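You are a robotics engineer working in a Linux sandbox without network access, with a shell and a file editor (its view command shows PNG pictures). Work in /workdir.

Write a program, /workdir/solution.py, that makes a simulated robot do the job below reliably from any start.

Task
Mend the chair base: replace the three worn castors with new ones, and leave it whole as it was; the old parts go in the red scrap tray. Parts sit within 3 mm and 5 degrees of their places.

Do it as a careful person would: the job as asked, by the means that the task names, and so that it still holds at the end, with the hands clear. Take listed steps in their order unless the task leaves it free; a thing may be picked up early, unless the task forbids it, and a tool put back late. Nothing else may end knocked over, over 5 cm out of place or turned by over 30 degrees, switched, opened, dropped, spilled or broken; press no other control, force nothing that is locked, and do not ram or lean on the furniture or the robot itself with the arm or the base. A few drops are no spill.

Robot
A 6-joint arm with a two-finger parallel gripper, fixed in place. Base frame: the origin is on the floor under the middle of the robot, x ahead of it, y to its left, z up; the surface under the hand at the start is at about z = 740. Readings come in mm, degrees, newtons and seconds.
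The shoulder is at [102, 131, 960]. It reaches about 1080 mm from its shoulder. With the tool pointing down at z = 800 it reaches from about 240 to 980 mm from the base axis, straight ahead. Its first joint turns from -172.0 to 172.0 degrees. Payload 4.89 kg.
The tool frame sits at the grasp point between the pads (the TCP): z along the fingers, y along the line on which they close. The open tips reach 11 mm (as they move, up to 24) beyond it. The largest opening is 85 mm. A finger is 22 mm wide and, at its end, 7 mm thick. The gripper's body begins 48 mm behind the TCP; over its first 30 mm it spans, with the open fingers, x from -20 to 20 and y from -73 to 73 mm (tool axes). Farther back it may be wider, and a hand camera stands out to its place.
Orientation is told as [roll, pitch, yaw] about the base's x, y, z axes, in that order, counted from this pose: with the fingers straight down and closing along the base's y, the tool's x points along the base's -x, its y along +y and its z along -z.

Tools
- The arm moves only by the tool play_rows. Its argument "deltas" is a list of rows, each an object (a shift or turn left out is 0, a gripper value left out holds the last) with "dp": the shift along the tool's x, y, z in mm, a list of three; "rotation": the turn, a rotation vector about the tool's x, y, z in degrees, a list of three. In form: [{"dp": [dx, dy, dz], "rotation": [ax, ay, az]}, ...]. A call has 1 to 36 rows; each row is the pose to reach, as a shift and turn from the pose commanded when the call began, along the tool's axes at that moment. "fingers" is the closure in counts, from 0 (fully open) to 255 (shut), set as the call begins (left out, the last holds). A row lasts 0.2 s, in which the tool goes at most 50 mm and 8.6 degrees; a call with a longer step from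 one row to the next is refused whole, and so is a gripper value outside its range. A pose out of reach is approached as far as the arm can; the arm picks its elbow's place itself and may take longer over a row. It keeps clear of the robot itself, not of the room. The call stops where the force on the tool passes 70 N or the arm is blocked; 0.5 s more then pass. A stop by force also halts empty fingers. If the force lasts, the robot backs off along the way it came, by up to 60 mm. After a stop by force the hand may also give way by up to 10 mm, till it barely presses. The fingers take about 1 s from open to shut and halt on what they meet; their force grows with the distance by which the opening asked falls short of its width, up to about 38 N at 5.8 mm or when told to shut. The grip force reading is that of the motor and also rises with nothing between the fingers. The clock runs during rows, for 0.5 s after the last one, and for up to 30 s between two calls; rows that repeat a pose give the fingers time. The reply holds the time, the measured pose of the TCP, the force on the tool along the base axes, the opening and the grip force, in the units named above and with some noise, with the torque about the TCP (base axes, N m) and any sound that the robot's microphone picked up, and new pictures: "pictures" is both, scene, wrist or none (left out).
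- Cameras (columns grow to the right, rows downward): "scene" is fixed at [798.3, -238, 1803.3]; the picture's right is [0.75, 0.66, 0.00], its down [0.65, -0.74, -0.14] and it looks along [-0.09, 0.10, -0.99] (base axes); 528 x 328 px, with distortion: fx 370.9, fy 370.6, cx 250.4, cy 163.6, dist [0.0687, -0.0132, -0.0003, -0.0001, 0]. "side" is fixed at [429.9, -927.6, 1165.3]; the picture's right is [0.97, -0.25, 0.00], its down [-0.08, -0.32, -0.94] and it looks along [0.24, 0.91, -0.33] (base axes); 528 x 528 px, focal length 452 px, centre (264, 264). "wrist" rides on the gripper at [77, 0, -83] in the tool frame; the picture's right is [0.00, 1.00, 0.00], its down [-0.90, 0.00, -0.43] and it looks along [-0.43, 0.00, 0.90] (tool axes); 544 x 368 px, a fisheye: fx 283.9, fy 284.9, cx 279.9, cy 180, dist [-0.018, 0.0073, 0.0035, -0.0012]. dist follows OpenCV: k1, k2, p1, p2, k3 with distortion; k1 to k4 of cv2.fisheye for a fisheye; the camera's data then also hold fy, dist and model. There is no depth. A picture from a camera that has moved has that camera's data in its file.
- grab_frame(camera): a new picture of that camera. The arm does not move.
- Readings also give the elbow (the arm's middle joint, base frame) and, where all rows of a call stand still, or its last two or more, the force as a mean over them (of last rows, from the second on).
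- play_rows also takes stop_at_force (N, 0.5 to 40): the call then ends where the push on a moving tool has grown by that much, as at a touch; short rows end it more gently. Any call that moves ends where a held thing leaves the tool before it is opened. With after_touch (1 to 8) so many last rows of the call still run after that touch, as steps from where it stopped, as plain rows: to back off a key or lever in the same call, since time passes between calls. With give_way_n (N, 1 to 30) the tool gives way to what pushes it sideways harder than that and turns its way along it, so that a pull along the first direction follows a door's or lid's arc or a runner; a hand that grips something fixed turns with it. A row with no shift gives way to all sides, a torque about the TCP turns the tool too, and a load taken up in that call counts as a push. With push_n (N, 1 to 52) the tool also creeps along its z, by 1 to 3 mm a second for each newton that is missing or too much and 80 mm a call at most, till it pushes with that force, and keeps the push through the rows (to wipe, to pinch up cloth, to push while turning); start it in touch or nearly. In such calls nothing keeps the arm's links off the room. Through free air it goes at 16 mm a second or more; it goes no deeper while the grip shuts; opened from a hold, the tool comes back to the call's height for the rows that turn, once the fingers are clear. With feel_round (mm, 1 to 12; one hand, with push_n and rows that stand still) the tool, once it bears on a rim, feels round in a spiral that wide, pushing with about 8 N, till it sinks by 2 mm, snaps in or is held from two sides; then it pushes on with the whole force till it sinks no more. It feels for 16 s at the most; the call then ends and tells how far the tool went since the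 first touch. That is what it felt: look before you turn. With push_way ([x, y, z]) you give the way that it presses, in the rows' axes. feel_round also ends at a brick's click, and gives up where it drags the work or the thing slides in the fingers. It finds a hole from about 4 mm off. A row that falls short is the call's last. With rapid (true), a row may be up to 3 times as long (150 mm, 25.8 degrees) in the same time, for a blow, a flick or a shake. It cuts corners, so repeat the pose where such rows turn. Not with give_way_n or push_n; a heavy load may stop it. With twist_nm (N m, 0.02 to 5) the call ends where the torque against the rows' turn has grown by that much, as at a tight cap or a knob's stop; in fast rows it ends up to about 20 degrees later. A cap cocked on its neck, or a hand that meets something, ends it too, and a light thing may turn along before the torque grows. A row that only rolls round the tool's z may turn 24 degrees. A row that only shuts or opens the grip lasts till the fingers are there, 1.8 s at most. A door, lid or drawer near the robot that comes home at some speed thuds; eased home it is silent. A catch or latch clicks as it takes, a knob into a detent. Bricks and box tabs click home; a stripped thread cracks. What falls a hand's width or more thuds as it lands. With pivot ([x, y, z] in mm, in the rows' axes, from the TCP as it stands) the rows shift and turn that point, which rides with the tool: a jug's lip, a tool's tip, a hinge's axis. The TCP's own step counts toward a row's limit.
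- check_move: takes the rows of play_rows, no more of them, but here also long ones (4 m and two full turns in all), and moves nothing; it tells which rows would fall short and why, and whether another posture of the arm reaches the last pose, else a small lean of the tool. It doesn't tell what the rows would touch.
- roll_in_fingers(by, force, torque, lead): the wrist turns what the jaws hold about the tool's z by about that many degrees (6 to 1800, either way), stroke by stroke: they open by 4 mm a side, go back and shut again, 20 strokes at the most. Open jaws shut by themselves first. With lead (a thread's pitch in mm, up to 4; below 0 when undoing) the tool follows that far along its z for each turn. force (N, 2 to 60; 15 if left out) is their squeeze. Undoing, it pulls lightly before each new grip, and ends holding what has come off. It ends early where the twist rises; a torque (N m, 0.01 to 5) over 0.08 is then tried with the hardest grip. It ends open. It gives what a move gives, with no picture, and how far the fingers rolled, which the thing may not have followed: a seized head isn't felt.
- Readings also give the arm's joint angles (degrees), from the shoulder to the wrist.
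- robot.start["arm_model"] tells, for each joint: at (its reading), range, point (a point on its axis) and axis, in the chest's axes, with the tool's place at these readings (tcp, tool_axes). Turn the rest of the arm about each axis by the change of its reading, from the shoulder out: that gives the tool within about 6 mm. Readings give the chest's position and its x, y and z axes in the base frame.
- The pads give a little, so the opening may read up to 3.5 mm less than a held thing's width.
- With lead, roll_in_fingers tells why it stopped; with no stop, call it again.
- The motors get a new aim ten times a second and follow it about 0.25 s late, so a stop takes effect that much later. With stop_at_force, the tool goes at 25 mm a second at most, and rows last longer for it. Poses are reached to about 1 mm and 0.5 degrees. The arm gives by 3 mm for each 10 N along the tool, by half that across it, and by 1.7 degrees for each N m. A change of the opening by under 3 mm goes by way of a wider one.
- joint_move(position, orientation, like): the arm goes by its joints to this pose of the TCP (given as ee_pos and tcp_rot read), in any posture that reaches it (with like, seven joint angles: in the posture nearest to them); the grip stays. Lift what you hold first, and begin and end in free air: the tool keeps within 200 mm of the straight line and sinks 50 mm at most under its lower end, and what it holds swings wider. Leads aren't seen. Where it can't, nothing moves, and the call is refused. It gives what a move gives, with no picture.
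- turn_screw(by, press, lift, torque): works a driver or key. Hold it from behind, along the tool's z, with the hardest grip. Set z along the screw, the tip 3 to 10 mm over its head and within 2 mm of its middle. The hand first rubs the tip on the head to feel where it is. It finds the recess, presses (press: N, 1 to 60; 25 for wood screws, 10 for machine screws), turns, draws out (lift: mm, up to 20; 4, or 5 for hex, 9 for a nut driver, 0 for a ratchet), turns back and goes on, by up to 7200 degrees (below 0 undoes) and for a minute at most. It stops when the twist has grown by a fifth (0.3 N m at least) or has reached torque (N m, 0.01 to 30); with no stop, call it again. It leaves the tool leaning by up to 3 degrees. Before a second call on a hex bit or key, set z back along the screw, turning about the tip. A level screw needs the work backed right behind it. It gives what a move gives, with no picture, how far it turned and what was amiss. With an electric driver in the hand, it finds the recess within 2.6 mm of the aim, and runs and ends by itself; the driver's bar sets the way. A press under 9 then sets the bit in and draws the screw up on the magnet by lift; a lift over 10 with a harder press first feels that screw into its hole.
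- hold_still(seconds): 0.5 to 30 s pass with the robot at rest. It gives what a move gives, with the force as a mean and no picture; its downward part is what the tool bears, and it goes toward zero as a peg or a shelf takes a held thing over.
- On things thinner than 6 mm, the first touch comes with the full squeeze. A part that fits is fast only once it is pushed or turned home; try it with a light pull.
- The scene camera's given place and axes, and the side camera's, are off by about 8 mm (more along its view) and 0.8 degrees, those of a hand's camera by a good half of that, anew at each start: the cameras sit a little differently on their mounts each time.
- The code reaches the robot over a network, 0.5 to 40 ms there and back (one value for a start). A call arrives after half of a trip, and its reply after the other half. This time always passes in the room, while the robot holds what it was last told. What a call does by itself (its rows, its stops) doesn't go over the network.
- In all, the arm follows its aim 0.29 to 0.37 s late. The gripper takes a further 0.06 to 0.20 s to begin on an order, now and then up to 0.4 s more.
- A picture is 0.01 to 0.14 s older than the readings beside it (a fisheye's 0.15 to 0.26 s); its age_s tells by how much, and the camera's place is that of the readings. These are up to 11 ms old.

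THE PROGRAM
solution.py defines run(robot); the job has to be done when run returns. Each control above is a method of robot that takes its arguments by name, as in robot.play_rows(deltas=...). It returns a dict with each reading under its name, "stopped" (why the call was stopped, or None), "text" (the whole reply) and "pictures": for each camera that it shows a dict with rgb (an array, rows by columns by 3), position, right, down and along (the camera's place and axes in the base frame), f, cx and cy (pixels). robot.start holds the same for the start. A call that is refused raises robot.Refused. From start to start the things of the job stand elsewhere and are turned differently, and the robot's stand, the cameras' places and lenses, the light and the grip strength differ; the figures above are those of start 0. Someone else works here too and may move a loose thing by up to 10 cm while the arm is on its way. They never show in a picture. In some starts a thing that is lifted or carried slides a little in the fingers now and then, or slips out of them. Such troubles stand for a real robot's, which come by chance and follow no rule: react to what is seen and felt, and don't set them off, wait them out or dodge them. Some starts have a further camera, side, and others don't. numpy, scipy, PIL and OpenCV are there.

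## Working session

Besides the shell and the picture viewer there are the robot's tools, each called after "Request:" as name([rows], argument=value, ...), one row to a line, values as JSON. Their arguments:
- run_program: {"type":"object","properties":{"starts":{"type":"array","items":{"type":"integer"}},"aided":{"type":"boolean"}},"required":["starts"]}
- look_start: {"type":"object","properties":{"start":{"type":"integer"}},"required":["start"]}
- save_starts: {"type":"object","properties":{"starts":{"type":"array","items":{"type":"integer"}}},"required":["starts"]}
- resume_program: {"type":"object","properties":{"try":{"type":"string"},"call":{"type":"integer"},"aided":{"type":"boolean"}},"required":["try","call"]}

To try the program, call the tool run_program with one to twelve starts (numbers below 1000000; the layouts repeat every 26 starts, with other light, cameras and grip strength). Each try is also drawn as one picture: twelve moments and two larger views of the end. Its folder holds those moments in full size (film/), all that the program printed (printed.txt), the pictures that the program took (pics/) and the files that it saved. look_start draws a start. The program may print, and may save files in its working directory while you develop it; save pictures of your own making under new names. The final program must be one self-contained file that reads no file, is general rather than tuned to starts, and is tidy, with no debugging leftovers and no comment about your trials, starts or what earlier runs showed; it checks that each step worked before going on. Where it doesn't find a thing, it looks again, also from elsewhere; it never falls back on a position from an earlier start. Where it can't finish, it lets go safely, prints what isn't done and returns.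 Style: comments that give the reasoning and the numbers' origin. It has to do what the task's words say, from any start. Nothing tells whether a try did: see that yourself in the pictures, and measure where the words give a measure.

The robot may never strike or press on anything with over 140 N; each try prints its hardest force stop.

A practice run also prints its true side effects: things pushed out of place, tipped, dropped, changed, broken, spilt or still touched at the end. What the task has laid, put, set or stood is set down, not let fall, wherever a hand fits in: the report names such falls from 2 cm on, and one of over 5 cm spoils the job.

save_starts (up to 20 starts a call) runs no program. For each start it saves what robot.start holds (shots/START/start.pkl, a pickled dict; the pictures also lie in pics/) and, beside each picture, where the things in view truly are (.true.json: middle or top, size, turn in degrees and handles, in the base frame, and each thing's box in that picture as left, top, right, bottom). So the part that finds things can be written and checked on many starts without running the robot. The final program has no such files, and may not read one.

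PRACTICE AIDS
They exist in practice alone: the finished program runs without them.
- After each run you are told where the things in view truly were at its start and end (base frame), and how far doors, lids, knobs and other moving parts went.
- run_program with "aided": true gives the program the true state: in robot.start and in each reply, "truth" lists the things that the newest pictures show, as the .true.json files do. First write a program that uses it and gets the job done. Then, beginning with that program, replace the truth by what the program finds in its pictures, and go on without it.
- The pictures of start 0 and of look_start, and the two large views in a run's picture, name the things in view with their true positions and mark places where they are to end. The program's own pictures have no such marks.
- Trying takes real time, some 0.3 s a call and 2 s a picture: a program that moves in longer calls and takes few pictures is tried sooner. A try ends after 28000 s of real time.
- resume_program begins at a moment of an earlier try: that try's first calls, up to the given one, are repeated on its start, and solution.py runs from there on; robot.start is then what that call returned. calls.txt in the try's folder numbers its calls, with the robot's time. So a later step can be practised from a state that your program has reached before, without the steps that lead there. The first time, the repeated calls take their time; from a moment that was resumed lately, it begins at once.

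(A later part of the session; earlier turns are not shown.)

```bash
cd /workdir; cat src/s2_view.py src/s3_arm.py
```

```text
# ---------------------------------------------------------------- pictures

class View:
    """A picture with its camera. mount is the hand camera's correction, shared by all its views."""

    def __init__(self, picture, mount=None, hand=()):
        self.rgb = cv2.GaussianBlur(np.asarray(picture['rgb'], np.float32), (0, 0), 0.7)
        self.lens = picture
        u, _, v = np.linalg.svd(np.column_stack([picture[k] for k in ('right', 'down', 'along')]))
        self.told = pose(picture['position'], u @ v)
        self.mount = [np.eye(4)] if mount is None else mount
        self.hand = list(hand)
        # The brightest channel keeps the tray and the wood apart from black, the blue one from grey.
        self.bright = self.rgb.max(2)
        self.channels = np.dstack([self.bright, self.rgb[..., 2]])
        self.level = float(np.percentile(self.bright, 75))
        self.white = self.level * np.array([1, 0.95, 0.84])     # the table's colour, until it is measured

    def roughness(self):
        """From 0 on the smooth table, grain and soft shadows included, to 1 among sharp edges."""
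        soft = cv2.GaussianBlur(self.rgb[..., 2], (0, 0), 0.7)
        bend = abs(soft - cv2.GaussianBlur(soft, (0, 0), 1.6)) / self.level
        return cv2.GaussianBlur(np.clip(bend / 0.012 - 0.3, 0, 1), (0, 0), 1.5)

    @property
    def pose(self):
        return self.told @ self.mount[0]

    @property
    def eye(self):
        return self.pose[:3, 3]

    def pixels(self, points, camera=None):
        T = self.pose if camera is None else camera
        q = (np.asarray(points, float) - T[:3, 3]) @ T[:3, :3]
        k = self.lens.get('dist', np.zeros(5))
        if self.lens.get('model') == 'fisheye':
            r = np.hypot(q[..., 0], q[..., 1]) + 1e-9
            t = np.minimum(np.arctan2(r, q[..., 2]), 1.4)
            t = t * (1 + t ** 2 * (k[0] + t ** 2 * (k[1] + t ** 2 * (k[2] + t ** 2 * k[3]))))
            x, y = t * q[..., 0] / r, t * q[..., 1] / r
        else:
            depth = np.maximum(q[..., 2], 1.0)
            x, y = np.clip(q[..., 0] / depth, -1.5, 1.5), np.clip(q[..., 1] / depth, -1.5, 1.5)
            r2 = x * x + y * y
            s = 1 + r2 * (k[0] + r2 * (k[1] + r2 * k[4]))
            x, y = (x * s + 2 * k[2] * x * y + k[3] * (r2 + 2 * x * x),
                    y * s + 2 * k[3] * x * y + k[2] * (r2 + 2 * y * y))
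        return np.stack([self.lens['f'] * x + self.lens['cx'],
                         self.lens.get('fy', self.lens['f']) * y + self.lens['cy']], -1)

    def inside(self, uv, border=3):
        h, w = self.bright.shape
        ok = (uv[..., 0] > border) & (uv[..., 0] < w - 1 - border)
        ok &= (uv[..., 1] > border) & (uv[..., 1] < h - 1 - border)
        if self.lens.get('model') == 'fisheye':
            # The corners lie outside the lens's image circle, and the palm fills the lowest rows.
            ok &= uv[..., 1] < h - 12
            ok &= np.hypot(uv[..., 0] - self.lens['cx'], uv[..., 1] - self.lens['cy']) < self.lens['f']
        return ok

    def sample(self, image, uv):
        shape = uv.shape[:-1]
        flat = uv.reshape(-1, 2).astype(np.float32)
        n = len(flat)
        flat = np.concatenate([flat, np.zeros((512 - n % 512, 2), np.float32)]).reshape(-1, 512, 2)
        out = cv2.remap(image, flat, None, cv2.INTER_LINEAR, borderMode=cv2.BORDER_REPLICATE)
        return out.reshape((-1,) + image.shape[2:])[:n].reshape(shape + image.shape[2:])

    def sees(self, points, solids=()):
        """Which points lie in the picture with neither the hand nor one of the solids before them."""
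        flat = points.reshape(-1, 3)
        ok = self.inside(self.pixels(flat))
        to = flat[ok] - self.eye
        ok[ok] = first_hit(self.hand + list(solids), self.eye, unit(to)) > np.linalg.norm(to, axis=1)
        return ok.reshape(points.shape[:-1])


def outline(view, solids, others, spacing=3.0):
    """Points on the solids' outlines that ought to show as edges, with outward normals and tones.

    A point is left out where something hides it, or where black lies before black.
    """
    eye = view.eye
    points, outwards, owners = [], [], []
    for n, solid in enumerate(solids):
        ahead = unit(solid.middle - eye)
        to = solid.corners - eye
        depth = to @ ahead
        if solid.tone is None or depth.min() < 10:
            continue
        first = unit(np.cross(ahead, X if abs(ahead[0]) < 0.8 else Y))
        flat = to @ np.column_stack([first, np.cross(ahead, first)]) / depth[:, None] * view.lens['f']
        ring = cv2.convexHull(flat.astype(np.float32), returnPoints=False).ravel()
        after = np.roll(ring, -1)
        length = np.linalg.norm(flat[after] - flat[ring], axis=1)
        ends = np.cumsum(length)
        marks = np.arange(spacing / 2, ends[-1], spacing)
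        side = np.searchsorted(ends, marks)
        share = 1 - (ends[side] - marks) / length[side]
        a, b = solid.corners[ring[side]], solid.corners[after[side]]
        p = a + (b - a) * share[:, None]
        out = unit(np.cross(b - a, p - eye))
        points.append(p)
        outwards.append(out * np.sign(out @ (eye - solid.corners.mean(0)))[:, None])
        owners.append(np.full(len(p), n))
    if not points:
        return np.zeros((0, 3)), np.zeros((0, 2)), np.zeros(0, int)
    p, out, owner = np.concatenate(points), np.concatenate(outwards), np.concatenate(owners)
    keep = view.inside(view.pixels(p))
    p, out, owner = p[keep], out[keep], owner[keep]
    far = np.linalg.norm(p - eye, axis=1)
    tone = np.array([s.tone or 0 for s in solids])[owner]
    # The sight line is tested 1.5 pixels outside the outline, where the edge's bright side is read.
    rays = unit(p + out * (1.5 * far / view.lens['f'])[:, None] - eye)
    keep = np.ones(len(p), bool)
    for solid in list(solids) + list(others) + view.hand:
        hit = solid.entry(eye, rays)
        keep &= hit > far + 2
        if solid.tone != Solid.PALE:
            keep &= ~(np.isfinite(hit) & (tone != Solid.PALE) & ((tone == Solid.WARM) | (solid.tone != Solid.WARM)))
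    p, out, tone, far = p[keep], out[keep], tone[keep], far[keep]
    along = view.pixels(p + np.cross(out, unit(p - eye))) - view.pixels(p)
    normal = unit(along[:, ::-1] * (1, -1))
    normal *= np.sign(((view.pixels(p + out) - view.pixels(p)) * normal).sum(1))[:, None]
    return p, normal, tone


def edges(view, points, normals, tones, reach):
    """For each outline point: how many pixels outwards the picture's edge lies, and how clear it is."""
    steps = np.arange(-reach - 1, reach + 1.01, 0.5)
    uv = view.pixels(points)[:, None] + steps[:, None] * normals[:, None]
    line = view.sample(view.channels, uv)
    line = np.where((tones == Solid.DARK)[:, None], line[..., 0], line[..., 1])
    slope = (line[:, 2:] - line[:, :-2]) / view.level
    slope = np.where((tones == Solid.PALE)[:, None], abs(slope), slope)
    steps = steps[1:-1]
    peak = (slope[:, 1:-1] >= slope[:, :-2]) & (slope[:, 1:-1] > slope[:, 2:]) & (slope[:, 1:-1] > 0.012)
    merit = np.where(peak, np.sqrt(abs(slope[:, 1:-1])) * np.exp(-0.7 * (steps[1:-1] / reach) ** 2), 0)
    best, rows = merit.argmax(1) + 1, np.arange(len(points))
    a, b, c = slope[rows, best - 1], slope[rows, best], slope[rows, best + 1]
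    offset = steps[best] + 0.25 * np.clip((a - c) / np.minimum(a - 2 * b + c, -1e-6), -1, 1)
    # A rise of a tenth of the table's brightness within a pixel is a fully clear edge.
    return offset, np.where(merit.max(1) > 0, np.clip(b / 0.1, 0, 1), 0.0)


class Body:
    """A thing with a pose, a shape to look for and a bulk to keep clear of."""

    def __init__(self, T, shape, bulk=None):
        self.pose, self.shape, self.bulk = T, shape, shape if bulk is None else bulk

    @property
    def place(self):
        return self.pose[:3, 3]

    @property
    def worn(self):
        return self.shape is WORN_SHAPE

    def solids(self):
        return placed(self.shape, self.pose)

    def obstacles(self):
        return placed(self.bulk, self.pose)


# How far a fit may move a body, as standard deviations of shift (x, y, z) and turn (x, y, z).
FREE = np.array([20, 20, 20, 30, 30, 30.0])
UPRIGHT = np.array([20, 20, 20, 0.01, 0.01, 30])
ON_TABLE = np.array([20, 20, 0.01, 0.01, 0.01, 30])
IN_HAND = np.array([5, 0.3, 5, 0.3, 8, 0.3])       # tool axes: it can only slide along the pads
MOUNT_PLAY = np.array([5, 5, 5, 0.5, 0.5, 0.5])      # the task's figure for the hand camera


def fit(bodies, views, others, reaches, play=FREE, calibrate=False, axes=np.eye(3)):
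    """Moves the bodies until their outlines lie on the pictures' edges, searching ever closer by.

    play counts along the given axes. With calibrate, the hand camera's mount is fitted as well.
    """
    count = 6 * (len(bodies) + 1)
    prior = 1 / np.concatenate([np.tile(play, len(bodies)), MOUNT_PLAY * (1 if calibrate else 1e-4)]) ** 2
    moved = np.zeros(count)
    for reach in reaches:
        solids = [b.solids() for b in bodies]
        rows, offsets, weights = [], [], []
        for n, body in enumerate(bodies):
            around = list(others) + [s for m, group in enumerate(solids) if m != n for s in group]
            for view in views:
                p, normal, tone = outline(view, solids[n], around)
                if len(p) == 0:
                    continue
                offset, clear = edges(view, p, normal, tone, reach)
                uv, camera = view.pixels(p), view.pose
                gain = np.column_stack([((view.pixels(p + 0.1 * e) - uv) * normal).sum(1) * 10 for e in (X, Y, Z)])
                row = np.zeros((len(p), count))
                row[:, 6 * n:6 * n + 3] = gain @ axes
                row[:, 6 * n + 3:6 * n + 6] = np.radians(np.cross(p - body.place, gain)) @ axes
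                row[:, -6:-3] = -gain @ camera[:3, :3]
                row[:, -3:] = -np.radians(np.cross(p - camera[:3, 3], gain)) @ camera[:3, :3]
                rows.append(row)
                offsets.append(offset)
                weights.append(clear)
        if not rows:
            return
        J, offset, clear = np.concatenate(rows), np.concatenate(offsets), np.concatenate(weights)
        step = np.zeros(count)
        for scale in (1.0, 0.5, 0.3, 0.25, 0.25):
            # Cauchy weights shed the edges of other things; a wide search counts as a rough one.
            w = clear / (1 + ((offset - J @ step) / (scale * reach)) ** 2) * (2 / reach) ** 2
            step = np.linalg.solve(J.T @ (J * w[:, None]) + np.diag(prior), J.T @ (w * offset) - prior * moved)
        moved += step
        for n, body in enumerate(bodies):
            body.pose = nudged(body.pose, (step[6 * n:6 * n + 6].reshape(2, 3) @ axes.T).ravel())
        if calibrate:
            views[0].mount[0] = views[0].mount[0] @ pose(step[-6:-3], turn(step[-3:]))


def support(body, views, others, within=1.2):
    """The share of a body's visible outline that the pictures bear out, and the points counted."""
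    good = total = 0
    solids = body.solids()
    for view in views:
        p, normal, tone = outline(view, solids, others)
        if len(p):
            offset, clear = edges(view, p, normal, tone, within + 1)
            # Grey on a grey table never makes a strong edge, so less is asked of it.
            clear = np.minimum(clear * np.where(tone == Solid.PALE, 3, 1.5), 1)
            good += (clear * np.exp(-0.5 * (offset / within) ** 2)).sum()
            total += len(p)
    return good / max(total, 1), total


# ---------------------------------------------------------------- the arm

class Trouble(Exception):
    """A step did not work; the caller looks again and tries anew."""


class Kinematics:
    """Closed-form joint angles of the elbow-up, wrist-down posture in which the arm starts."""

    def __init__(self, start):
        model = start['arm_model']
        p = np.array(model['point'], float) + start['chest position']
        tcp = np.array(model['tcp'], float) + start['chest position']
        side, along = np.array(model['axis'][1], float), np.array(model['tool_axes'][2], float)
        self.base = np.array([p[0, 0], p[0, 1], p[1, 2]])
        self.tool = (tcp - p[5]) @ along
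        wrist = tcp - self.tool * along
        self.upper, self.fore, self.hand = (np.linalg.norm(np.cross(v, side))
                                            for v in (p[3] - p[1], p[4] - p[3], wrist - p[4]))
        self.shoulder_side, self.fore_side, self.wrist_side = ((v - self.base) @ side for v in (p[1], p[4], wrist))
        self.limits = np.delete(np.array(model['range'], float), 2, 0)
        # A nearly straight elbow and a nearly aligned wrist are singular, so both are kept away.
        self.limits[2, 0], self.limits[4] = 14, (14, 166)
        # Nothing is seen of the room behind, so the elbow stays within 370 mm of the first axis there.
        self.limits[1, 0] = -41

    def frame(self, places, along):
        """For tool places and directions: wrist centre, arm plane (out, side) and the wrist's link."""
        wrist = places - self.tool * along
        to = wrist - self.base
        radius = np.maximum(np.hypot(to[..., 0], to[..., 1]), self.wrist_side + 1e-6)
        first = np.arctan2(to[..., 1], to[..., 0]) - np.arcsin(self.wrist_side / radius)
        out = np.stack([np.cos(first), np.sin(first), 0 * first], -1)
        side = np.cross(Z, out)
        return wrist, out, side, unit(np.cross(along, side))

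    def solve(self, poses):
        """Joint angles, the degrees left to the nearest limit, and the links as balls."""
        x, along = poses[:, :3, 0], poses[:, :3, 2]
        wrist, out, side, link = self.frame(poses[:, :3, 3], along)
        end = wrist - self.hand * link
        r, h = ((end - self.base) * out).sum(1), end[:, 2] - self.base[2]
        bend = np.arccos(np.clip((r * r + h * h - self.upper ** 2 - self.fore ** 2)
                                 / (2 * self.upper * self.fore), -1, 1))
        lift = np.arctan2(r, h) - np.arctan2(self.fore * np.sin(bend), self.upper + self.fore * np.cos(bend))
        q = np.degrees(np.column_stack([
            np.arctan2(out[:, 1], out[:, 0]), lift, bend, lift + bend + np.arctan2(link[:, 2], (link * out).sum(1)),
            np.arccos(np.clip((along * side).sum(1), -1, 1)),
            np.arctan2((np.cross(-link, x) * along).sum(1), -(link * x).sum(1))]))
        spare = np.minimum(q - self.limits[:, 0], self.limits[:, 1] - q).min(1)
        elbow = self.base + self.upper * (np.sin(lift)[:, None] * out + np.cos(lift)[:, None] * Z)
        inner = end + (self.fore_side - self.wrist_side) * side
        links = [(wrist - 45 * link, 52), (end + 25 * link, 58), (end - 25 * link, 58), ((end + inner) / 2, 55),
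                 (inner - 25 * side, 62)] + [(inner + s * (elbow + self.fore_side * side - inner), 58)
                                             for s in (0, 0.15, 0.3, 0.5, 0.7, 0.85, 1)]
        # The hand and wrist must stay off the robot's own column and upper arm.
        shoulder = self.base + self.shoulder_side * side
        for point in (wrist, end, inner, poses[:, :3, 3] - 110 * along):
            for a, b in ((shoulder, elbow + self.shoulder_side * side), (self.base - 400 * Z, self.base + 20 * Z)):
                share = np.clip(((point - a) * (b - a)).sum(-1) / ((b - a) ** 2).sum(-1), 0, 1)
                gap = np.linalg.norm(point - a - share[:, None] * (b - a), axis=1)
                spare = np.where(gap < 165, -1, spare)
        return q, spare, np.stack([balls(*ball) for ball in links], 1)

    def leg(self, A, B, gap=12.0):
        """Poses from A (left out) to B. The last joint turns evenly, so it never crosses its limit."""
        roll = self.solve(np.array([A, B]))[0][:, 5]
        distance, angle = apart(A, B)
        count = int(np.ceil(max(distance / gap, angle / 4, abs(roll[1] - roll[0]) / 4, 1)))
        share = np.arange(1, count + 1)[:, None] / count
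        poses = np.tile(np.eye(4), (count, 1, 1))
        poses[:, :3, 3] = A[:3, 3] + share * (B[:3, 3] - A[:3, 3])
        if angle < 12 and abs(roll[1] - roll[0]) < 180:
            poses[:, :3, :3] = A[:3, :3] @ turn(share * turn_of(A[:3, :3].T @ B[:3, :3]))
            return poses
        along = unit(A[:3, 2] + share * (B[:3, 2] - A[:3, 2]))
        link = self.frame(poses[:, :3, 3], along)[3]
        roll = np.radians(roll[0] + share * (roll[1] - roll[0]))
        x = -np.cos(roll) * link - np.sin(roll) * np.cross(along, link)
        poses[:, :3, :3] = np.stack([x, np.cross(along, x), along], -1)
        return poses

    def path(self, stations, gap=12.0):
        return np.concatenate([stations[:1]] + [self.leg(a, b, gap) for a, b in zip(stations, stations[1:])])


FAR = 30.0      # clearances are not told apart beyond this


def clearance(world_balls, solids, table=-np.inf):
    """For each set of balls (sets by balls by 4): the least gap to the solids and the table."""
    sets, each = world_balls.shape[:2]
    flat = world_balls.reshape(-1, 4)
    gaps = np.minimum(flat[:, 2] - flat[:, 3] - table, FAR)
    least, most = (flat[:, :3] - flat[:, 3:]).min(0) - FAR, (flat[:, :3] + flat[:, 3:]).max(0) + FAR
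    solids = [s for s in solids if (s.high > least).all() and (s.low < most).all()]
    low = np.flatnonzero(flat[:, 2] - flat[:, 3] < max([s.high[2] for s in solids], default=-np.inf) + FAR)
    x, y, reach = flat[low, 0], flat[low, 1], flat[low, 3] + FAR
    for s in solids:
        near = low[(x + reach > s.low[0]) & (x - reach < s.high[0]) & (y + reach > s.low[1]) & (y - reach < s.high[1])]
        near = near[flat[near, 2] - flat[near, 3] < s.high[2] + FAR]
        gaps[near] = np.minimum(gaps[near], s.distance(flat[near, :3]) - flat[near, 3])
    return gaps.reshape(sets, each).min(1)


def lowest(poses, local_balls):
    """The height of the lowest of the balls, which are given in a moving frame, at each of its poses."""
    return (poses[:, 2, :3] @ local_balls[:, :3].T - local_balls[:, 3]).min(1) + poses[:, 2, 3]


def carried(poses, local_balls):
    """Balls given in a moving frame, at each of its poses."""
    out = np.empty((len(poses), len(local_balls), 4))
    out[..., :3] = local_balls[:, :3] @ poses[:, :3, :3].transpose(0, 2, 1) + poses[:, None, :3, 3]
    out[..., 3] = local_balls[:, 3]
    return out


class Arm:
    """Moves the robot. Rows count from the commanded pose, so that pose is kept track of here."""
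    DOWN = np.diag([-1.0, 1.0, -1.0])

    def __init__(self, robot):
        self.robot = robot
        self.kinematics = Kinematics(robot.start)
        self.mount = [np.eye(4)]
        self.sounds = []
        self.held = None        # the pose, in the tool frame, of the castor between the fingers
        self.held_width = 0.0
        self.read(robot.start)
        self.aim = self.pose
        self.camera = inverse(self.pose) @ View(robot.start['pictures']['wrist']).told

    def read(self, reply):
        self.pose = pose(reply['ee_pos'],
                         Rotation.from_euler('xyz', reply['tcp_rot'], degrees=True).as_matrix() @ self.DOWN)
        self.force = np.array(reply.get('mean force', reply['ft_force']), float)
        self.width = float(reply['grip_width'])
        self.squeeze = float(reply['grasp_force'])
        self.stopped = reply['stopped']
        self.sounds += [word for line in reply['text'].splitlines() if line.startswith('heard')
                        for word in ('snap', 'pop', 'thud') if word in line]

    def play(self, poses, **options):
        """One call through the poses; tells whether it ran to its end."""
        back = inverse(self.aim)
        rows = [{'dp': (back @ T)[:3, 3].tolist(), 'rotation': turn_of((back @ T)[:3, :3]).tolist()} for T in poses]
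        try:
            self.read(self.robot.play_rows(deltas=rows, **options))
        except self.robot.Refused as refusal:
            raise Trouble(f'a move was refused: {refusal}') from None
        if self.stopped:
            self.aim = self.pose if 'now the measured' in self.stopped else self.stopped_on([self.aim] + list(poses))
        else:
            self.aim = poses[-1]
        if self.held is not None and self.width < self.held_width - 8:
            self.held = None
            raise Trouble('a castor slipped out of the fingers')
        return not self.stopped

    def stopped_on(self, poses):
        """A stop leaves the commanded pose on the rows' line, as far along as the tool got."""
        here = self.pose[:3, 3]
        places = np.array([T[:3, 3] for T in poses])
        steps = np.diff(places, axis=0)
        shares = np.clip(((here - places[:-1]) * steps).sum(1) / ((steps ** 2).sum(1) + 1e-9), 0, 1)
        line = [between(a, b, share) for a, b, share in zip(poses, poses[1:], shares)]
        return min(line, key=lambda T: np.dot(apart(T, self.pose), (1, 0.5)))

    def follow(self, stations, speed=180.0, guard=None):
        """Goes through the stations at up to speed mm/s; with guard, it stops at that many newtons."""
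        path = self.kinematics.path([self.aim] + list(stations), gap=min(speed * 0.05, 4.0))
        # A row lasts 0.2 s and may turn 8.6 degrees; a degree is paced like 4.5 mm at full speed.
        steps = np.array([apart(a, b) for a, b in zip(path, path[1:])])
        time = np.concatenate([[0], np.cumsum(np.maximum(steps[:, 0] / (0.2 * speed), steps[:, 1] / 7.5) + 1e-9)])
        ramp = min(1.0, time[-1] / 4)
        marks = np.linspace(ramp, time[-1] - ramp, int(np.ceil(time[-1] - 2 * ramp)) + 1)
        rows = []
        for mark in [ramp / 3, *marks, time[-1] - ramp / 3]:
            k = min(np.searchsorted(time, mark), len(path) - 1)
            rows.append(between(path[k - 1], path[k], (mark - time[k - 1]) / (time[k] - time[k - 1])))
        rows += [path[-1]] * 2
        options = {} if guard is None else {'stop_at_force': guard}
        return all(self.play(rows[k:k + 36], **options) for k in range(0, len(rows), 36))

    def go(self, stations, **options):
        """As follow, for a move that should meet nothing."""
        if not self.follow(stations, **options):
            raise Trouble(f'a move was cut short: {self.stopped}')
        distance, angle = apart(self.pose, self.aim)
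        if distance > 2.5 or angle > 1:
            # The arm misses by 1 mm and 0.5 degrees at most, so track of the commanded pose was lost.
            self.aim = self.pose if angle > 0.6 else pose(self.pose[:3, 3], self.aim[:3, :3])
            if distance > 15 or not self.follow(stations[-1:], speed=25, guard=10):
                raise Trouble(f'a move ended {distance:.0f} mm short')

    def settle(self, T):
        """Takes out the millimetre by which the arm misses a pose."""
        for _ in range(2):
            distance, angle = apart(self.pose, T)
            if distance < 0.4 and angle < 0.3:
                return
            self.go([T @ inverse(self.pose) @ self.aim], speed=40)

    def feel_in(self, newtons):
        """Presses straight down and feels round, 5 mm wide, for a hole to sink into."""
        self.play([self.aim] * 5, push_n=newtons, feel_round=5, push_way=(-self.aim[2, :3]).tolist())
        if 'now the measured' not in (self.stopped or ''):
            # The commanded pose crept along, and lies beyond the tool by the arm's give of 0.25 mm a newton.
            self.aim = pose(self.pose[:3, 3] - 0.25 * self.force, self.aim[:3, :3])

    def fingers(self, width):
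        """Opens to a width, or shuts with the full force for 0. A count is a third of a millimetre."""
        counts = 255 if width == 0 else int(np.clip(round((OPEN - width) * 3), 0, 255))
        self.play([self.aim] * 5, fingers=counts)

    def view(self, camera='wrist', of_held=False):
        picture = self.robot.grab_frame(camera=camera)['pictures'][camera]
        if camera != 'wrist':
            return View(picture)
        hand = finger_shapes(round(self.width)) + PALM
        if self.held is not None and not of_held:
            hand += placed(CASTOR_BULK, self.held)
        return View(picture, self.mount, placed(hand, self.pose))

    @staticmethod
    def balls(width, held):
        """The hand, and the castor in it, in the tool frame."""
        hand = hand_balls(round(width))
        return hand if held is None else np.concatenate([hand, balls(apply(held, CASTOR_SKIN), 0)])

    def room(self, poses, width, solids, table, held=None):
        """The least gap of hand, arm and held castor at each pose; below zero where out of reach."""
        poses = np.asarray(poses)
        _, spare, links = self.kinematics.solve(poses)
        gaps = np.where(spare > 3, clearance(links, solids, table), -FAR)
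        local = self.balls(width, held)
        todo = np.flatnonzero(gaps > 0)
        for k in range(0, len(todo), 400):
            some = todo[k:k + 400]
            gaps[some] = np.minimum(gaps[some], clearance(carried(poses[some], local), solids, table))
        return gaps
```

```bash
cd /workdir; cat src/s4_find.py
```

```text
# ---------------------------------------------------------------- finding things

def plane(middle, half, step, height):
    """A square grid of points at a height; rows run along y."""
    offsets = np.arange(-half, half + 0.1, step)
    x, y = np.meshgrid(middle[0] + offsets, middle[1] + offsets)
    return np.stack([x, y, np.full_like(x, height)], -1)


def best_matches(evidence, grid, step, size, stencil, angles, count=1):
    """The poses at which stencil(x, y), turned by one of the angles, best matches a map of evidence."""
    local = plane((0, 0), step * np.ceil(size / step), step, 0)
    scores = []
    for angle in angles:
        q = local @ turn(angle * Z)
        kernel = stencil(q[..., 0], q[..., 1]).astype(np.float32)
        kernel = np.maximum(kernel, 0) / kernel[kernel > 0].sum() - np.minimum(kernel, 0) / kernel[kernel < 0].sum()
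        scores.append(cv2.filter2D(evidence.astype(np.float32), -1, kernel, borderType=cv2.BORDER_REPLICATE))
    scores = np.array(scores)
    found = []
    for _ in range(count):
        k, row, column = np.unravel_index(scores.argmax(), scores.shape)
        found.append((scores[k, row, column], pose(grid[row, column], turn(angles[k] * Z))))
        scores[:, np.linalg.norm(grid - grid[row, column], axis=-1) < 100] = -1
    return found


def find_star(view, middle, half, table, count=1):
    """Likely poses of the chair base: five dark legs with brighter ground beside them."""
    def legs(x, y):
        radius = np.hypot(x, y)
        aside = abs(radius * np.sin(np.radians((np.degrees(np.arctan2(y, x)) + 36) % 72 - 36)))
        return ((aside < 12) * 1.0 - ((aside > 30) & (aside < 50))) * ((radius > 70) & (radius < 215))

    grid = plane(middle, half, 6, table + 80)
    dark = 1 - np.clip(view.sample(view.bright, view.pixels(grid)) / view.level, 0.3, 0.9)
    dark[~view.sees(grid)] = 0.3
    return [(score, shifted(T, -80 * Z)) for score, T in
            best_matches(dark, grid, 6, 215, legs, np.arange(0, 72, 3), count)]


def is_red(rgb):
    return (rgb[..., 1] < 0.5 * rgb[..., 0]) & (rgb[..., 0] > 0.2)


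def is_wood(rgb):
    red, green, blue = np.moveaxis(rgb, -1, 0)
    return (red > 0.6) & (green > 0.58 * red) & (green < 0.87 * red) & (blue < 0.68 * red)


def is_bare(rgb):
    """Table, in the light or in a soft shadow."""
    return (rgb.min(-1) > 0.82 * rgb.max(-1)) & (rgb.max(-1) > 0.5)


def table_colour(view, base):
    """The table's colour in this picture, read between the legs; it takes out the colour cast."""
    ring = apply(base.pose, [r * heading(a) for r in range(110, 330, 20) for a in range(0, 360, 8)])
    rgb = view.sample(view.rgb, view.pixels(ring[view.sees(ring, base.solids())]))
    rgb = rgb[(rgb.min(1) > 0.62 * rgb.max(1)) & (rgb.max(1) > 0.6 * view.level)]
    return np.median(rgb, 0) if len(rgb) > 20 else view.white


def colour_map(views, grid, test, hiding):
    """For each grid point: the share of the views in which it passes the test, and how many saw it."""
    passed, seen = np.zeros(grid.shape[:-1]), np.zeros(grid.shape[:-1])
    for view in views:
        ok = view.sees(grid, hiding)
        passed += ok & test(view.sample(view.rgb, view.pixels(grid)) / view.white)
        seen += ok
    return passed / np.maximum(seen, 1), seen


def find_top(views, hub, hiding):
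    """The space over the table: the rectangle round the hub at whose sides the bare ends most sharply."""
    grid = plane(hub, 720, 6, hub[2])
    share, seen = colour_map(views, grid, is_bare, hiding)
    # Tray and rack tell nothing about the rim.
    seen[colour_map(views, grid, lambda rgb: is_red(rgb) | is_wood(rgb), hiding)[0] > 0] = 0
    radii = np.arange(LEG_LENGTH, 620, 3)
    bands = box(radii, np.arange(-240, 241, 12), [0]).reshape(len(radii), -1, 3)
    sides = []
    for angle in range(360):
        column, row = np.moveaxis(np.round((bands @ turn(-angle * Z))[..., :2] / 6).astype(int) + 120, -1, 0)
        bare = (share[row, column] > 0.9).sum(1) / np.maximum((seen[row, column] > 0).sum(1), 1)
        # A side that meets a grey wall shows no rim; it is put at the end of the search.
        rim = np.argmax(np.append(bare[3:-3] < 0.25, True)) + 2
        sides.append((radii[rim], bare[rim - 2] - bare[rim + 2]))
    rims, drops = np.reshape(np.transpose(sides), (2, 4, 90))
    angle = drops.sum(0).argmax()
    ahead, left, behind, right = rims[:, angle]
    return Solid(box([-behind, ahead], [-right, left], [-900, 900])).at(pose(hub, turn(angle * Z)))


def find_block(views, grid, top, hiding, test, size, shape, bulk):
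    """The tray or the rack, by its colour and size; None if nothing fits. The grid lies on the table."""
    def slab(x, y):
        beyond = np.maximum(abs(x) - size[0], abs(y) - size[1])
        return (beyond < 0) * 1.0 - ((beyond > 8) & (beyond < 30))

    share = colour_map(views, grid + size[2] * Z, test, hiding)[0] * (top.distance(grid) < 40)
    tries = [(0, None)]
    for score, T in best_matches(share ** 2, grid, 6, size[0] + 45, slab, np.arange(0, 180, 4), 2):
        # The match may be a centimetre off, and a fit may then catch on the rim's inner edge.
        for start in (0 * X, 9 * Y, -9 * Y, 9 * X, -9 * X):
            if score > 0.25 and best_of(tries)[0] < 0.7:
                body = Body(T @ pose(start), shape, bulk)
                fit([body], views, hiding, (8, 6, 4, 3, 2), ON_TABLE)
                tries.append((support(body, views, hiding, 2)[0], body))
    share, body = best_of(tries)
    return body if share > 0.4 else None


def darkness(view, points, solids):
    """1 where the picture is black as a new castor, -1 where clearly not, 0 where it cannot tell.

    Lit black plastic has up to 60 % of the table's brightness, as a shadow has, but it is bluer.
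    """
    flat = points.reshape(-1, 3)
    rgb = view.sample(view.rgb, view.pixels(flat)) / view.white
    dark = np.clip((0.55 - rgb.max(1) - 6 * np.clip(rgb[:, 0] - rgb[:, 2], -0.02, 0.1)) / 0.15, -1, 1)
    ok = view.sees(flat, [s for s in solids if s.tone in (Solid.PALE, Solid.WARM)])
    ok[ok] = np.isinf(first_hit([s for s in solids if s.tone in (Solid.DARK, None)], view.eye,
                                unit(flat[ok] - view.eye)))
    return (dark * ok).reshape(points.shape[:-1]), ok.reshape(points.shape[:-1])


def greyness(view, points, solids):
    """As darkness, for a worn castor: it is all that is neither smooth like the table, nor red, nor wood."""
    flat = points.reshape(-1, 3)
    uv = view.pixels(flat)
    rgb = view.sample(view.rgb, uv) / view.white
    grey = np.where(is_red(rgb) | is_wood(rgb), -1, 2 * view.sample(view.roughness, uv) - 0.5)
    ok = view.sees(flat, solids)
    # The outlines of other things behind it are rough too, but red does not count anyway.
    ok[ok] = np.isinf(first_hit([s for s in solids if s.tone != Solid.WARM], view.eye, unit(flat[ok] - view.eye)))
    return (grey * ok).reshape(points.shape[:-1]), ok.reshape(points.shape[:-1])


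def spots(shape, views, grid, top, solids):
    """Places, likeliest first, that look like such a castor from all sides without a known reason."""
    grids = np.array([grid + height * Z for height in (28, 56)])     # a castor's middle on table and rack
    disc = cv2.getStructuringElement(cv2.MORPH_ELLIPSE, (9, 9)).astype(np.float32)
    votes = np.zeros(grids.shape[:-1])
    over = top.distance(grid) < 40
    for view in views:
        for k, level in enumerate(grids):
            value, known = np.zeros((2,) + over.shape)
            value[over], known[over] = (darkness if shape is NEW_SHAPE else greyness)(view, level[over], solids)
            if shape is WORN_SHAPE:
                # The floor is rough as well, so only what is seen against the table counts.
                behind = view.eye + (level - view.eye) * (view.eye[2] - grid[0, 0, 2]) / (view.eye[2] - level[0, 0, 2])
                value *= cv2.erode(known * (top.distance(behind) < -5), np.ones((3, 3)))
            share = cv2.filter2D(value, -1, disc / disc.sum())
            votes[k] += np.minimum(share, 2 * share)
    votes *= top.distance(grid) < 10
    while votes.max() > 0.45:
        spot = grids[np.unravel_index(votes.argmax(), votes.shape)]
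        votes[np.linalg.norm((grids - spot)[..., :2], axis=-1) < 42] = 0
        yield spot


def lying(tilt, yaw, lean=0.0):
    """The axes of a castor rolled by tilt from stem-down; with no lean its axle is level."""
    return turn(yaw * Z) @ turn(lean * X) @ turn(-tilt * Y)


@functools.lru_cache(maxsize=None)
def attitudes():
    """Attitudes to try, finely those in which a castor rests, and its origin's height in each."""
    rests = [(tilt, 0) for tilt in (12, *RESTS, 95, 175)] + [(40, 16), (40, -16), (0, 90), (0, -90)]
    turns = [lying(tilt, yaw, lean) for tilt, lean in rests for yaw in range(0, 360, 10)]
    turns += [lying(tilt, yaw, lean) for lean in (-60, -30, 0, 30, 60)
              for yaw in range(0, 360, 30) for tilt in range(0, 360, 30)]
    turns = np.array(turns)
    return turns, 1 - (CASTOR_SKIN @ turns[:, 2].T).min(0)


CELL, SHADOW, SLIDE = 2.0, 48, 18   # mm a cell; cells across a castor's shadow; cells it is slid each way


def patch(view, middle, size):
    """The points of a square of cells through middle that faces the camera, and its axes."""
    ahead = unit(middle - view.eye)
    first = unit(np.cross(ahead, X if abs(ahead[0]) < 0.8 else Y))
    axes = np.column_stack([first, np.cross(ahead, first), ahead])
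    offsets = (np.arange(size) - size // 2) * CELL
    return middle + offsets[None, :, None] * axes[:, 0] + offsets[:, None, None] * axes[:, 1], axes


def shadows(view, middle, axes, turns, parts=NEW_SHAPE[:5]):
    """Parts of a castor (its black ones if left out), at middle in each attitude, drawn on such a square."""
    masks = np.zeros((len(turns), SHADOW, SHADOW), np.uint8)
    far = np.linalg.norm(middle - view.eye)
    for solid in parts:
        q = solid.corners @ (axes.T @ turns).transpose(0, 2, 1)
        # OpenCV fills half a cell beyond the corners that it is given.
        flat = q[..., :2] * far / (far + q[..., 2:]) / CELL
        flat -= 0.5 * unit(flat - flat.mean(1, keepdims=True))
        for mask, corners in zip(masks, (16 * (flat + SHADOW // 2)).astype(np.int32)):
            cv2.fillConvexPoly(mask, cv2.convexHull(corners), 255, cv2.LINE_AA, 4)
    return masks.astype(np.float32) / 255


def blackness(T, views, solids):
    """How black the pictures are where a castor at T would be, from -1 (not at all) to 1."""
    gained = possible = 0
    for view in views:
        points, axes = patch(view, T[:3, 3], SHADOW)
        (dark, known), mask = darkness(view, points, solids), shadows(view, T[:3, 3], axes, T[None, :3, :3])[0]
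        gained += (dark * mask).sum()
        possible += (known * mask).sum()
    return gained / max(possible, 150)


def grain(image, full):
    """Which way edges run, whichever side is brighter: the doubled angle's cosine and sine, faded below full."""
    down, across = np.gradient(image, axis=(-2, -1))
    return np.array([across ** 2 - down ** 2, 2 * across * down]) / (across ** 2 + down ** 2 + full ** 2)


def clues(shape, view, spot, turns, solids):
    """Pairs of a map round the spot and a stencil for each attitude, whose product is high at the true pose."""
    points, axes = patch(view, spot, SHADOW + 2 * SLIDE)
    value, known = (darkness if shape is NEW_SHAPE else greyness)(view, points, solids)
    known = cv2.erode(known.astype(np.uint8), np.ones((3, 3)))
    bright, blue = np.moveaxis(view.sample(view.channels, view.pixels(points)) / view.level, -1, 0)
    if shape is WORN_SHAPE:
        masks = shadows(view, spot, axes, turns, shape)
        return axes, [(0.1 * value, masks), *zip(known * grain(blue, 0.02), grain(masks, 0.3))]
    # Black gets brighter outwards, and the flow across an outline is the sum of the divergence within.
    slope = np.array(np.gradient(bright))
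    slope *= known / np.hypot(np.hypot(*slope), 0.08)
    flow = np.gradient(slope[0], axis=0) + np.gradient(slope[1], axis=1)
    return axes, [(value + 15 * flow, shadows(view, spot, axes, turns))]


def guesses(shape, spot, views, solids, table, count):
    """Castor poses near a spot that fit the pictures best; no two of them alike."""
    turns, heights = attitudes()
    steps = np.arange(-22, 23, 2.0)
    # It lies on the table, or higher up where the rack or the tray bears it.
    moves = box(steps, steps, (0, 5, 11, 19, 28))
    rise = table + heights - spot[2]
    total = np.zeros((len(turns), len(moves)), np.float32)
    for view in views:
        axes, pairs = clues(shape, view, spot, turns, solids)
        scores = sum(stencils.reshape(len(turns), -1) @ np.lib.stride_tricks.sliding_window_view(
            clue.astype(np.float32), (SHADOW, SHADOW)).reshape(-1, SHADOW ** 2).T for clue, stencils in pairs)
        column, row = (np.clip(np.round((moves @ axes[:, k] + rise[:, None] * axes[2, k]) / CELL).astype(np.int32),
                               -SLIDE, SLIDE) + SLIDE for k in (0, 1))
        total += np.take_along_axis(scores, row * (2 * SLIDE + 1) + column, 1)
    found = []
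    for k in np.argsort(-total.max(1)):
        T = pose(spot + moves[total[k].argmax()] + rise[k] * Z, turns[k])
        if all(apart(T, other)[1] > 30 for other in found):
            found.append(T)
            if len(found) == count:
                break
    return found


def yellowness(castor, views, solids):
    """How yellow the pictures are on a worn castor's thread and stem, which tell its ends apart; 0 to 1."""
    marks = apply(castor.pose, np.concatenate([lathe([(25, -3.5), (25, 3.5)], axis=1, sides=12, arc=(25, 170)),
                                               lathe([(5.6, -40), (5.6, -47), (5.6, -54)], about=(STEM_X, 0, 0), sides=6)]))
    rgb = np.concatenate([v.sample(v.rgb, v.pixels(marks[v.sees(marks, solids + castor.solids())])) / v.white
                          for v in views])
    return ((rgb[:, 2] < 0.85 * rgb[:, 1]) & ~is_red(rgb)).sum() / max(len(rgb), 8)


def merit(castor, views, solids, table):
    """How well the pictures bear a castor out, from 0 to 1; a right pose gets 0.7 or more."""
    black = blackness(castor.pose, views, solids)
    colour = np.clip(0.7 + 1.5 * (-black if castor.worn else black), 0, 1)
    if castor.worn:
        colour *= 0.8 + 0.3 * yellowness(castor, views, solids)
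    sunk = max(table - 3 - apply(castor.pose, CASTOR_SKIN)[:, 2].min(), 0)
    return support(castor, views, solids)[0] * colour * np.exp(-sunk / 5)


def in_line(solids, views, spot):
    """The solids that lie near a sight line to the spot."""
    return [s for s in solids if any(
        np.linalg.norm(np.cross(s.middle - v.eye, unit(spot - v.eye))) < s.radius + 120 for v in views)]


def fitted(shape, T, views, solids, table):
    """The merit of a castor fitted from T on, and that castor."""
    castor = Body(T, shape, CASTOR_BULK)
    fit([castor], views, solids, (5, 4, 3, 2, 2))
    return merit(castor, views, solids, table), castor


def find_castor(shape, spot, views, solids, table, known=None):
    """The castor that best explains the pictures near a spot, with its merit. A known pose has a head start."""
    solids = in_line(solids, views, spot)
    found = []
    if known is not None:
        worth, castor = fitted(shape, known, views, solids, table)
        found.append((worth + 0.05 * (worth > 0.55), castor))
    if not found or found[0][0] < 0.8:
        found += [fitted(shape, T, views, solids, table) for T in guesses(shape, spot, views, solids, table, 8)]
        # A fit may have stuck halfway, so the best one is begun once more.
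        found.append(fitted(shape, best_of(found)[1].pose, views, solids, table))
    return best_of(found)


def find_seated(place, views, others, rises=(0,)):
    """The castor, black or grey, whose stem stands at place (at its axle's height); None if there is none."""
    # Whichever way it faces, its wheels cover the stem's axis.
    dark, known = np.sum([darkness(view, place + box(*[(-4, 4)] * 3), others) for view in views], axis=(0, 2))
    shape = NEW_SHAPE if dark > 0.2 * known else WORN_SHAPE
    tries = [Body(pose(place + rise * Z, turn(yaw * Z)) @ pose(-STEM_X * X), shape, CASTOR_BULK)
             for rise in rises for yaw in range(0, 360, 15)]
    near = [s for s in others if np.linalg.norm(s.middle - place) < s.radius + 120]
    castor = max(tries, key=lambda c: support(c, views, near, 2.5)[0])
    fit([castor], views, others, (4, 3, 2), UPRIGHT)
    return castor if support(castor, views, others)[0] > 0.45 else None


def find_held(castor, view, tool, others):
    """Moves a held castor to where the picture shows it, and tells how well that bears it out.

    Between the pads it can only slide and swivel. All such moves are scored by how steeply the
    picture changes across the outline, and the best few are fitted; small moves are preferred.
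    """
    was, axes = castor.pose, tool[:3, :3]
    slides = box(np.arange(-16, 16.1, 1), [0], np.arange(-16, 16.1, 1.6)) @ axes.T
    soft = cv2.GaussianBlur(view.channels, (0, 0), 1.0) / view.level
    slopes = np.dstack(np.gradient(soft, axis=(1, 0)))
    tries = []
    for swivel in range(-28, 29, 4):
        castor.pose = nudged(was, np.r_[0, 0, 0, swivel * axes[:, 1]])
        p, normal, tone = outline(view, castor.solids(), others, 5.0)
        if len(p) > 20:
            slope = view.sample(slopes, view.pixels(p + slides[:, None]))
            across = slope[..., :2] * normal[:, :1] + slope[..., 2:] * normal[:, 1:]
            across = np.where(tone == Solid.DARK, across[..., 0], abs(across[..., 1]))
            score = np.tanh(across / 0.04).mean(1)
            tries.append((score.max(), shifted(castor.pose, slides[score.argmax()])))
    found = []
    for T in [was] + [T for _, T in sorted(tries, key=lambda pair: -pair[0])[:4]]:
        castor.pose = T
        fit([castor], [view], others, (3, 2, 2), IN_HAND, axes=axes)
        found.append((support(castor, [view], others)[0] - np.dot(apart(castor.pose, was), (0.004, 0.007)), castor.pose))
    share, castor.pose = best_of(found)
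    return share
```

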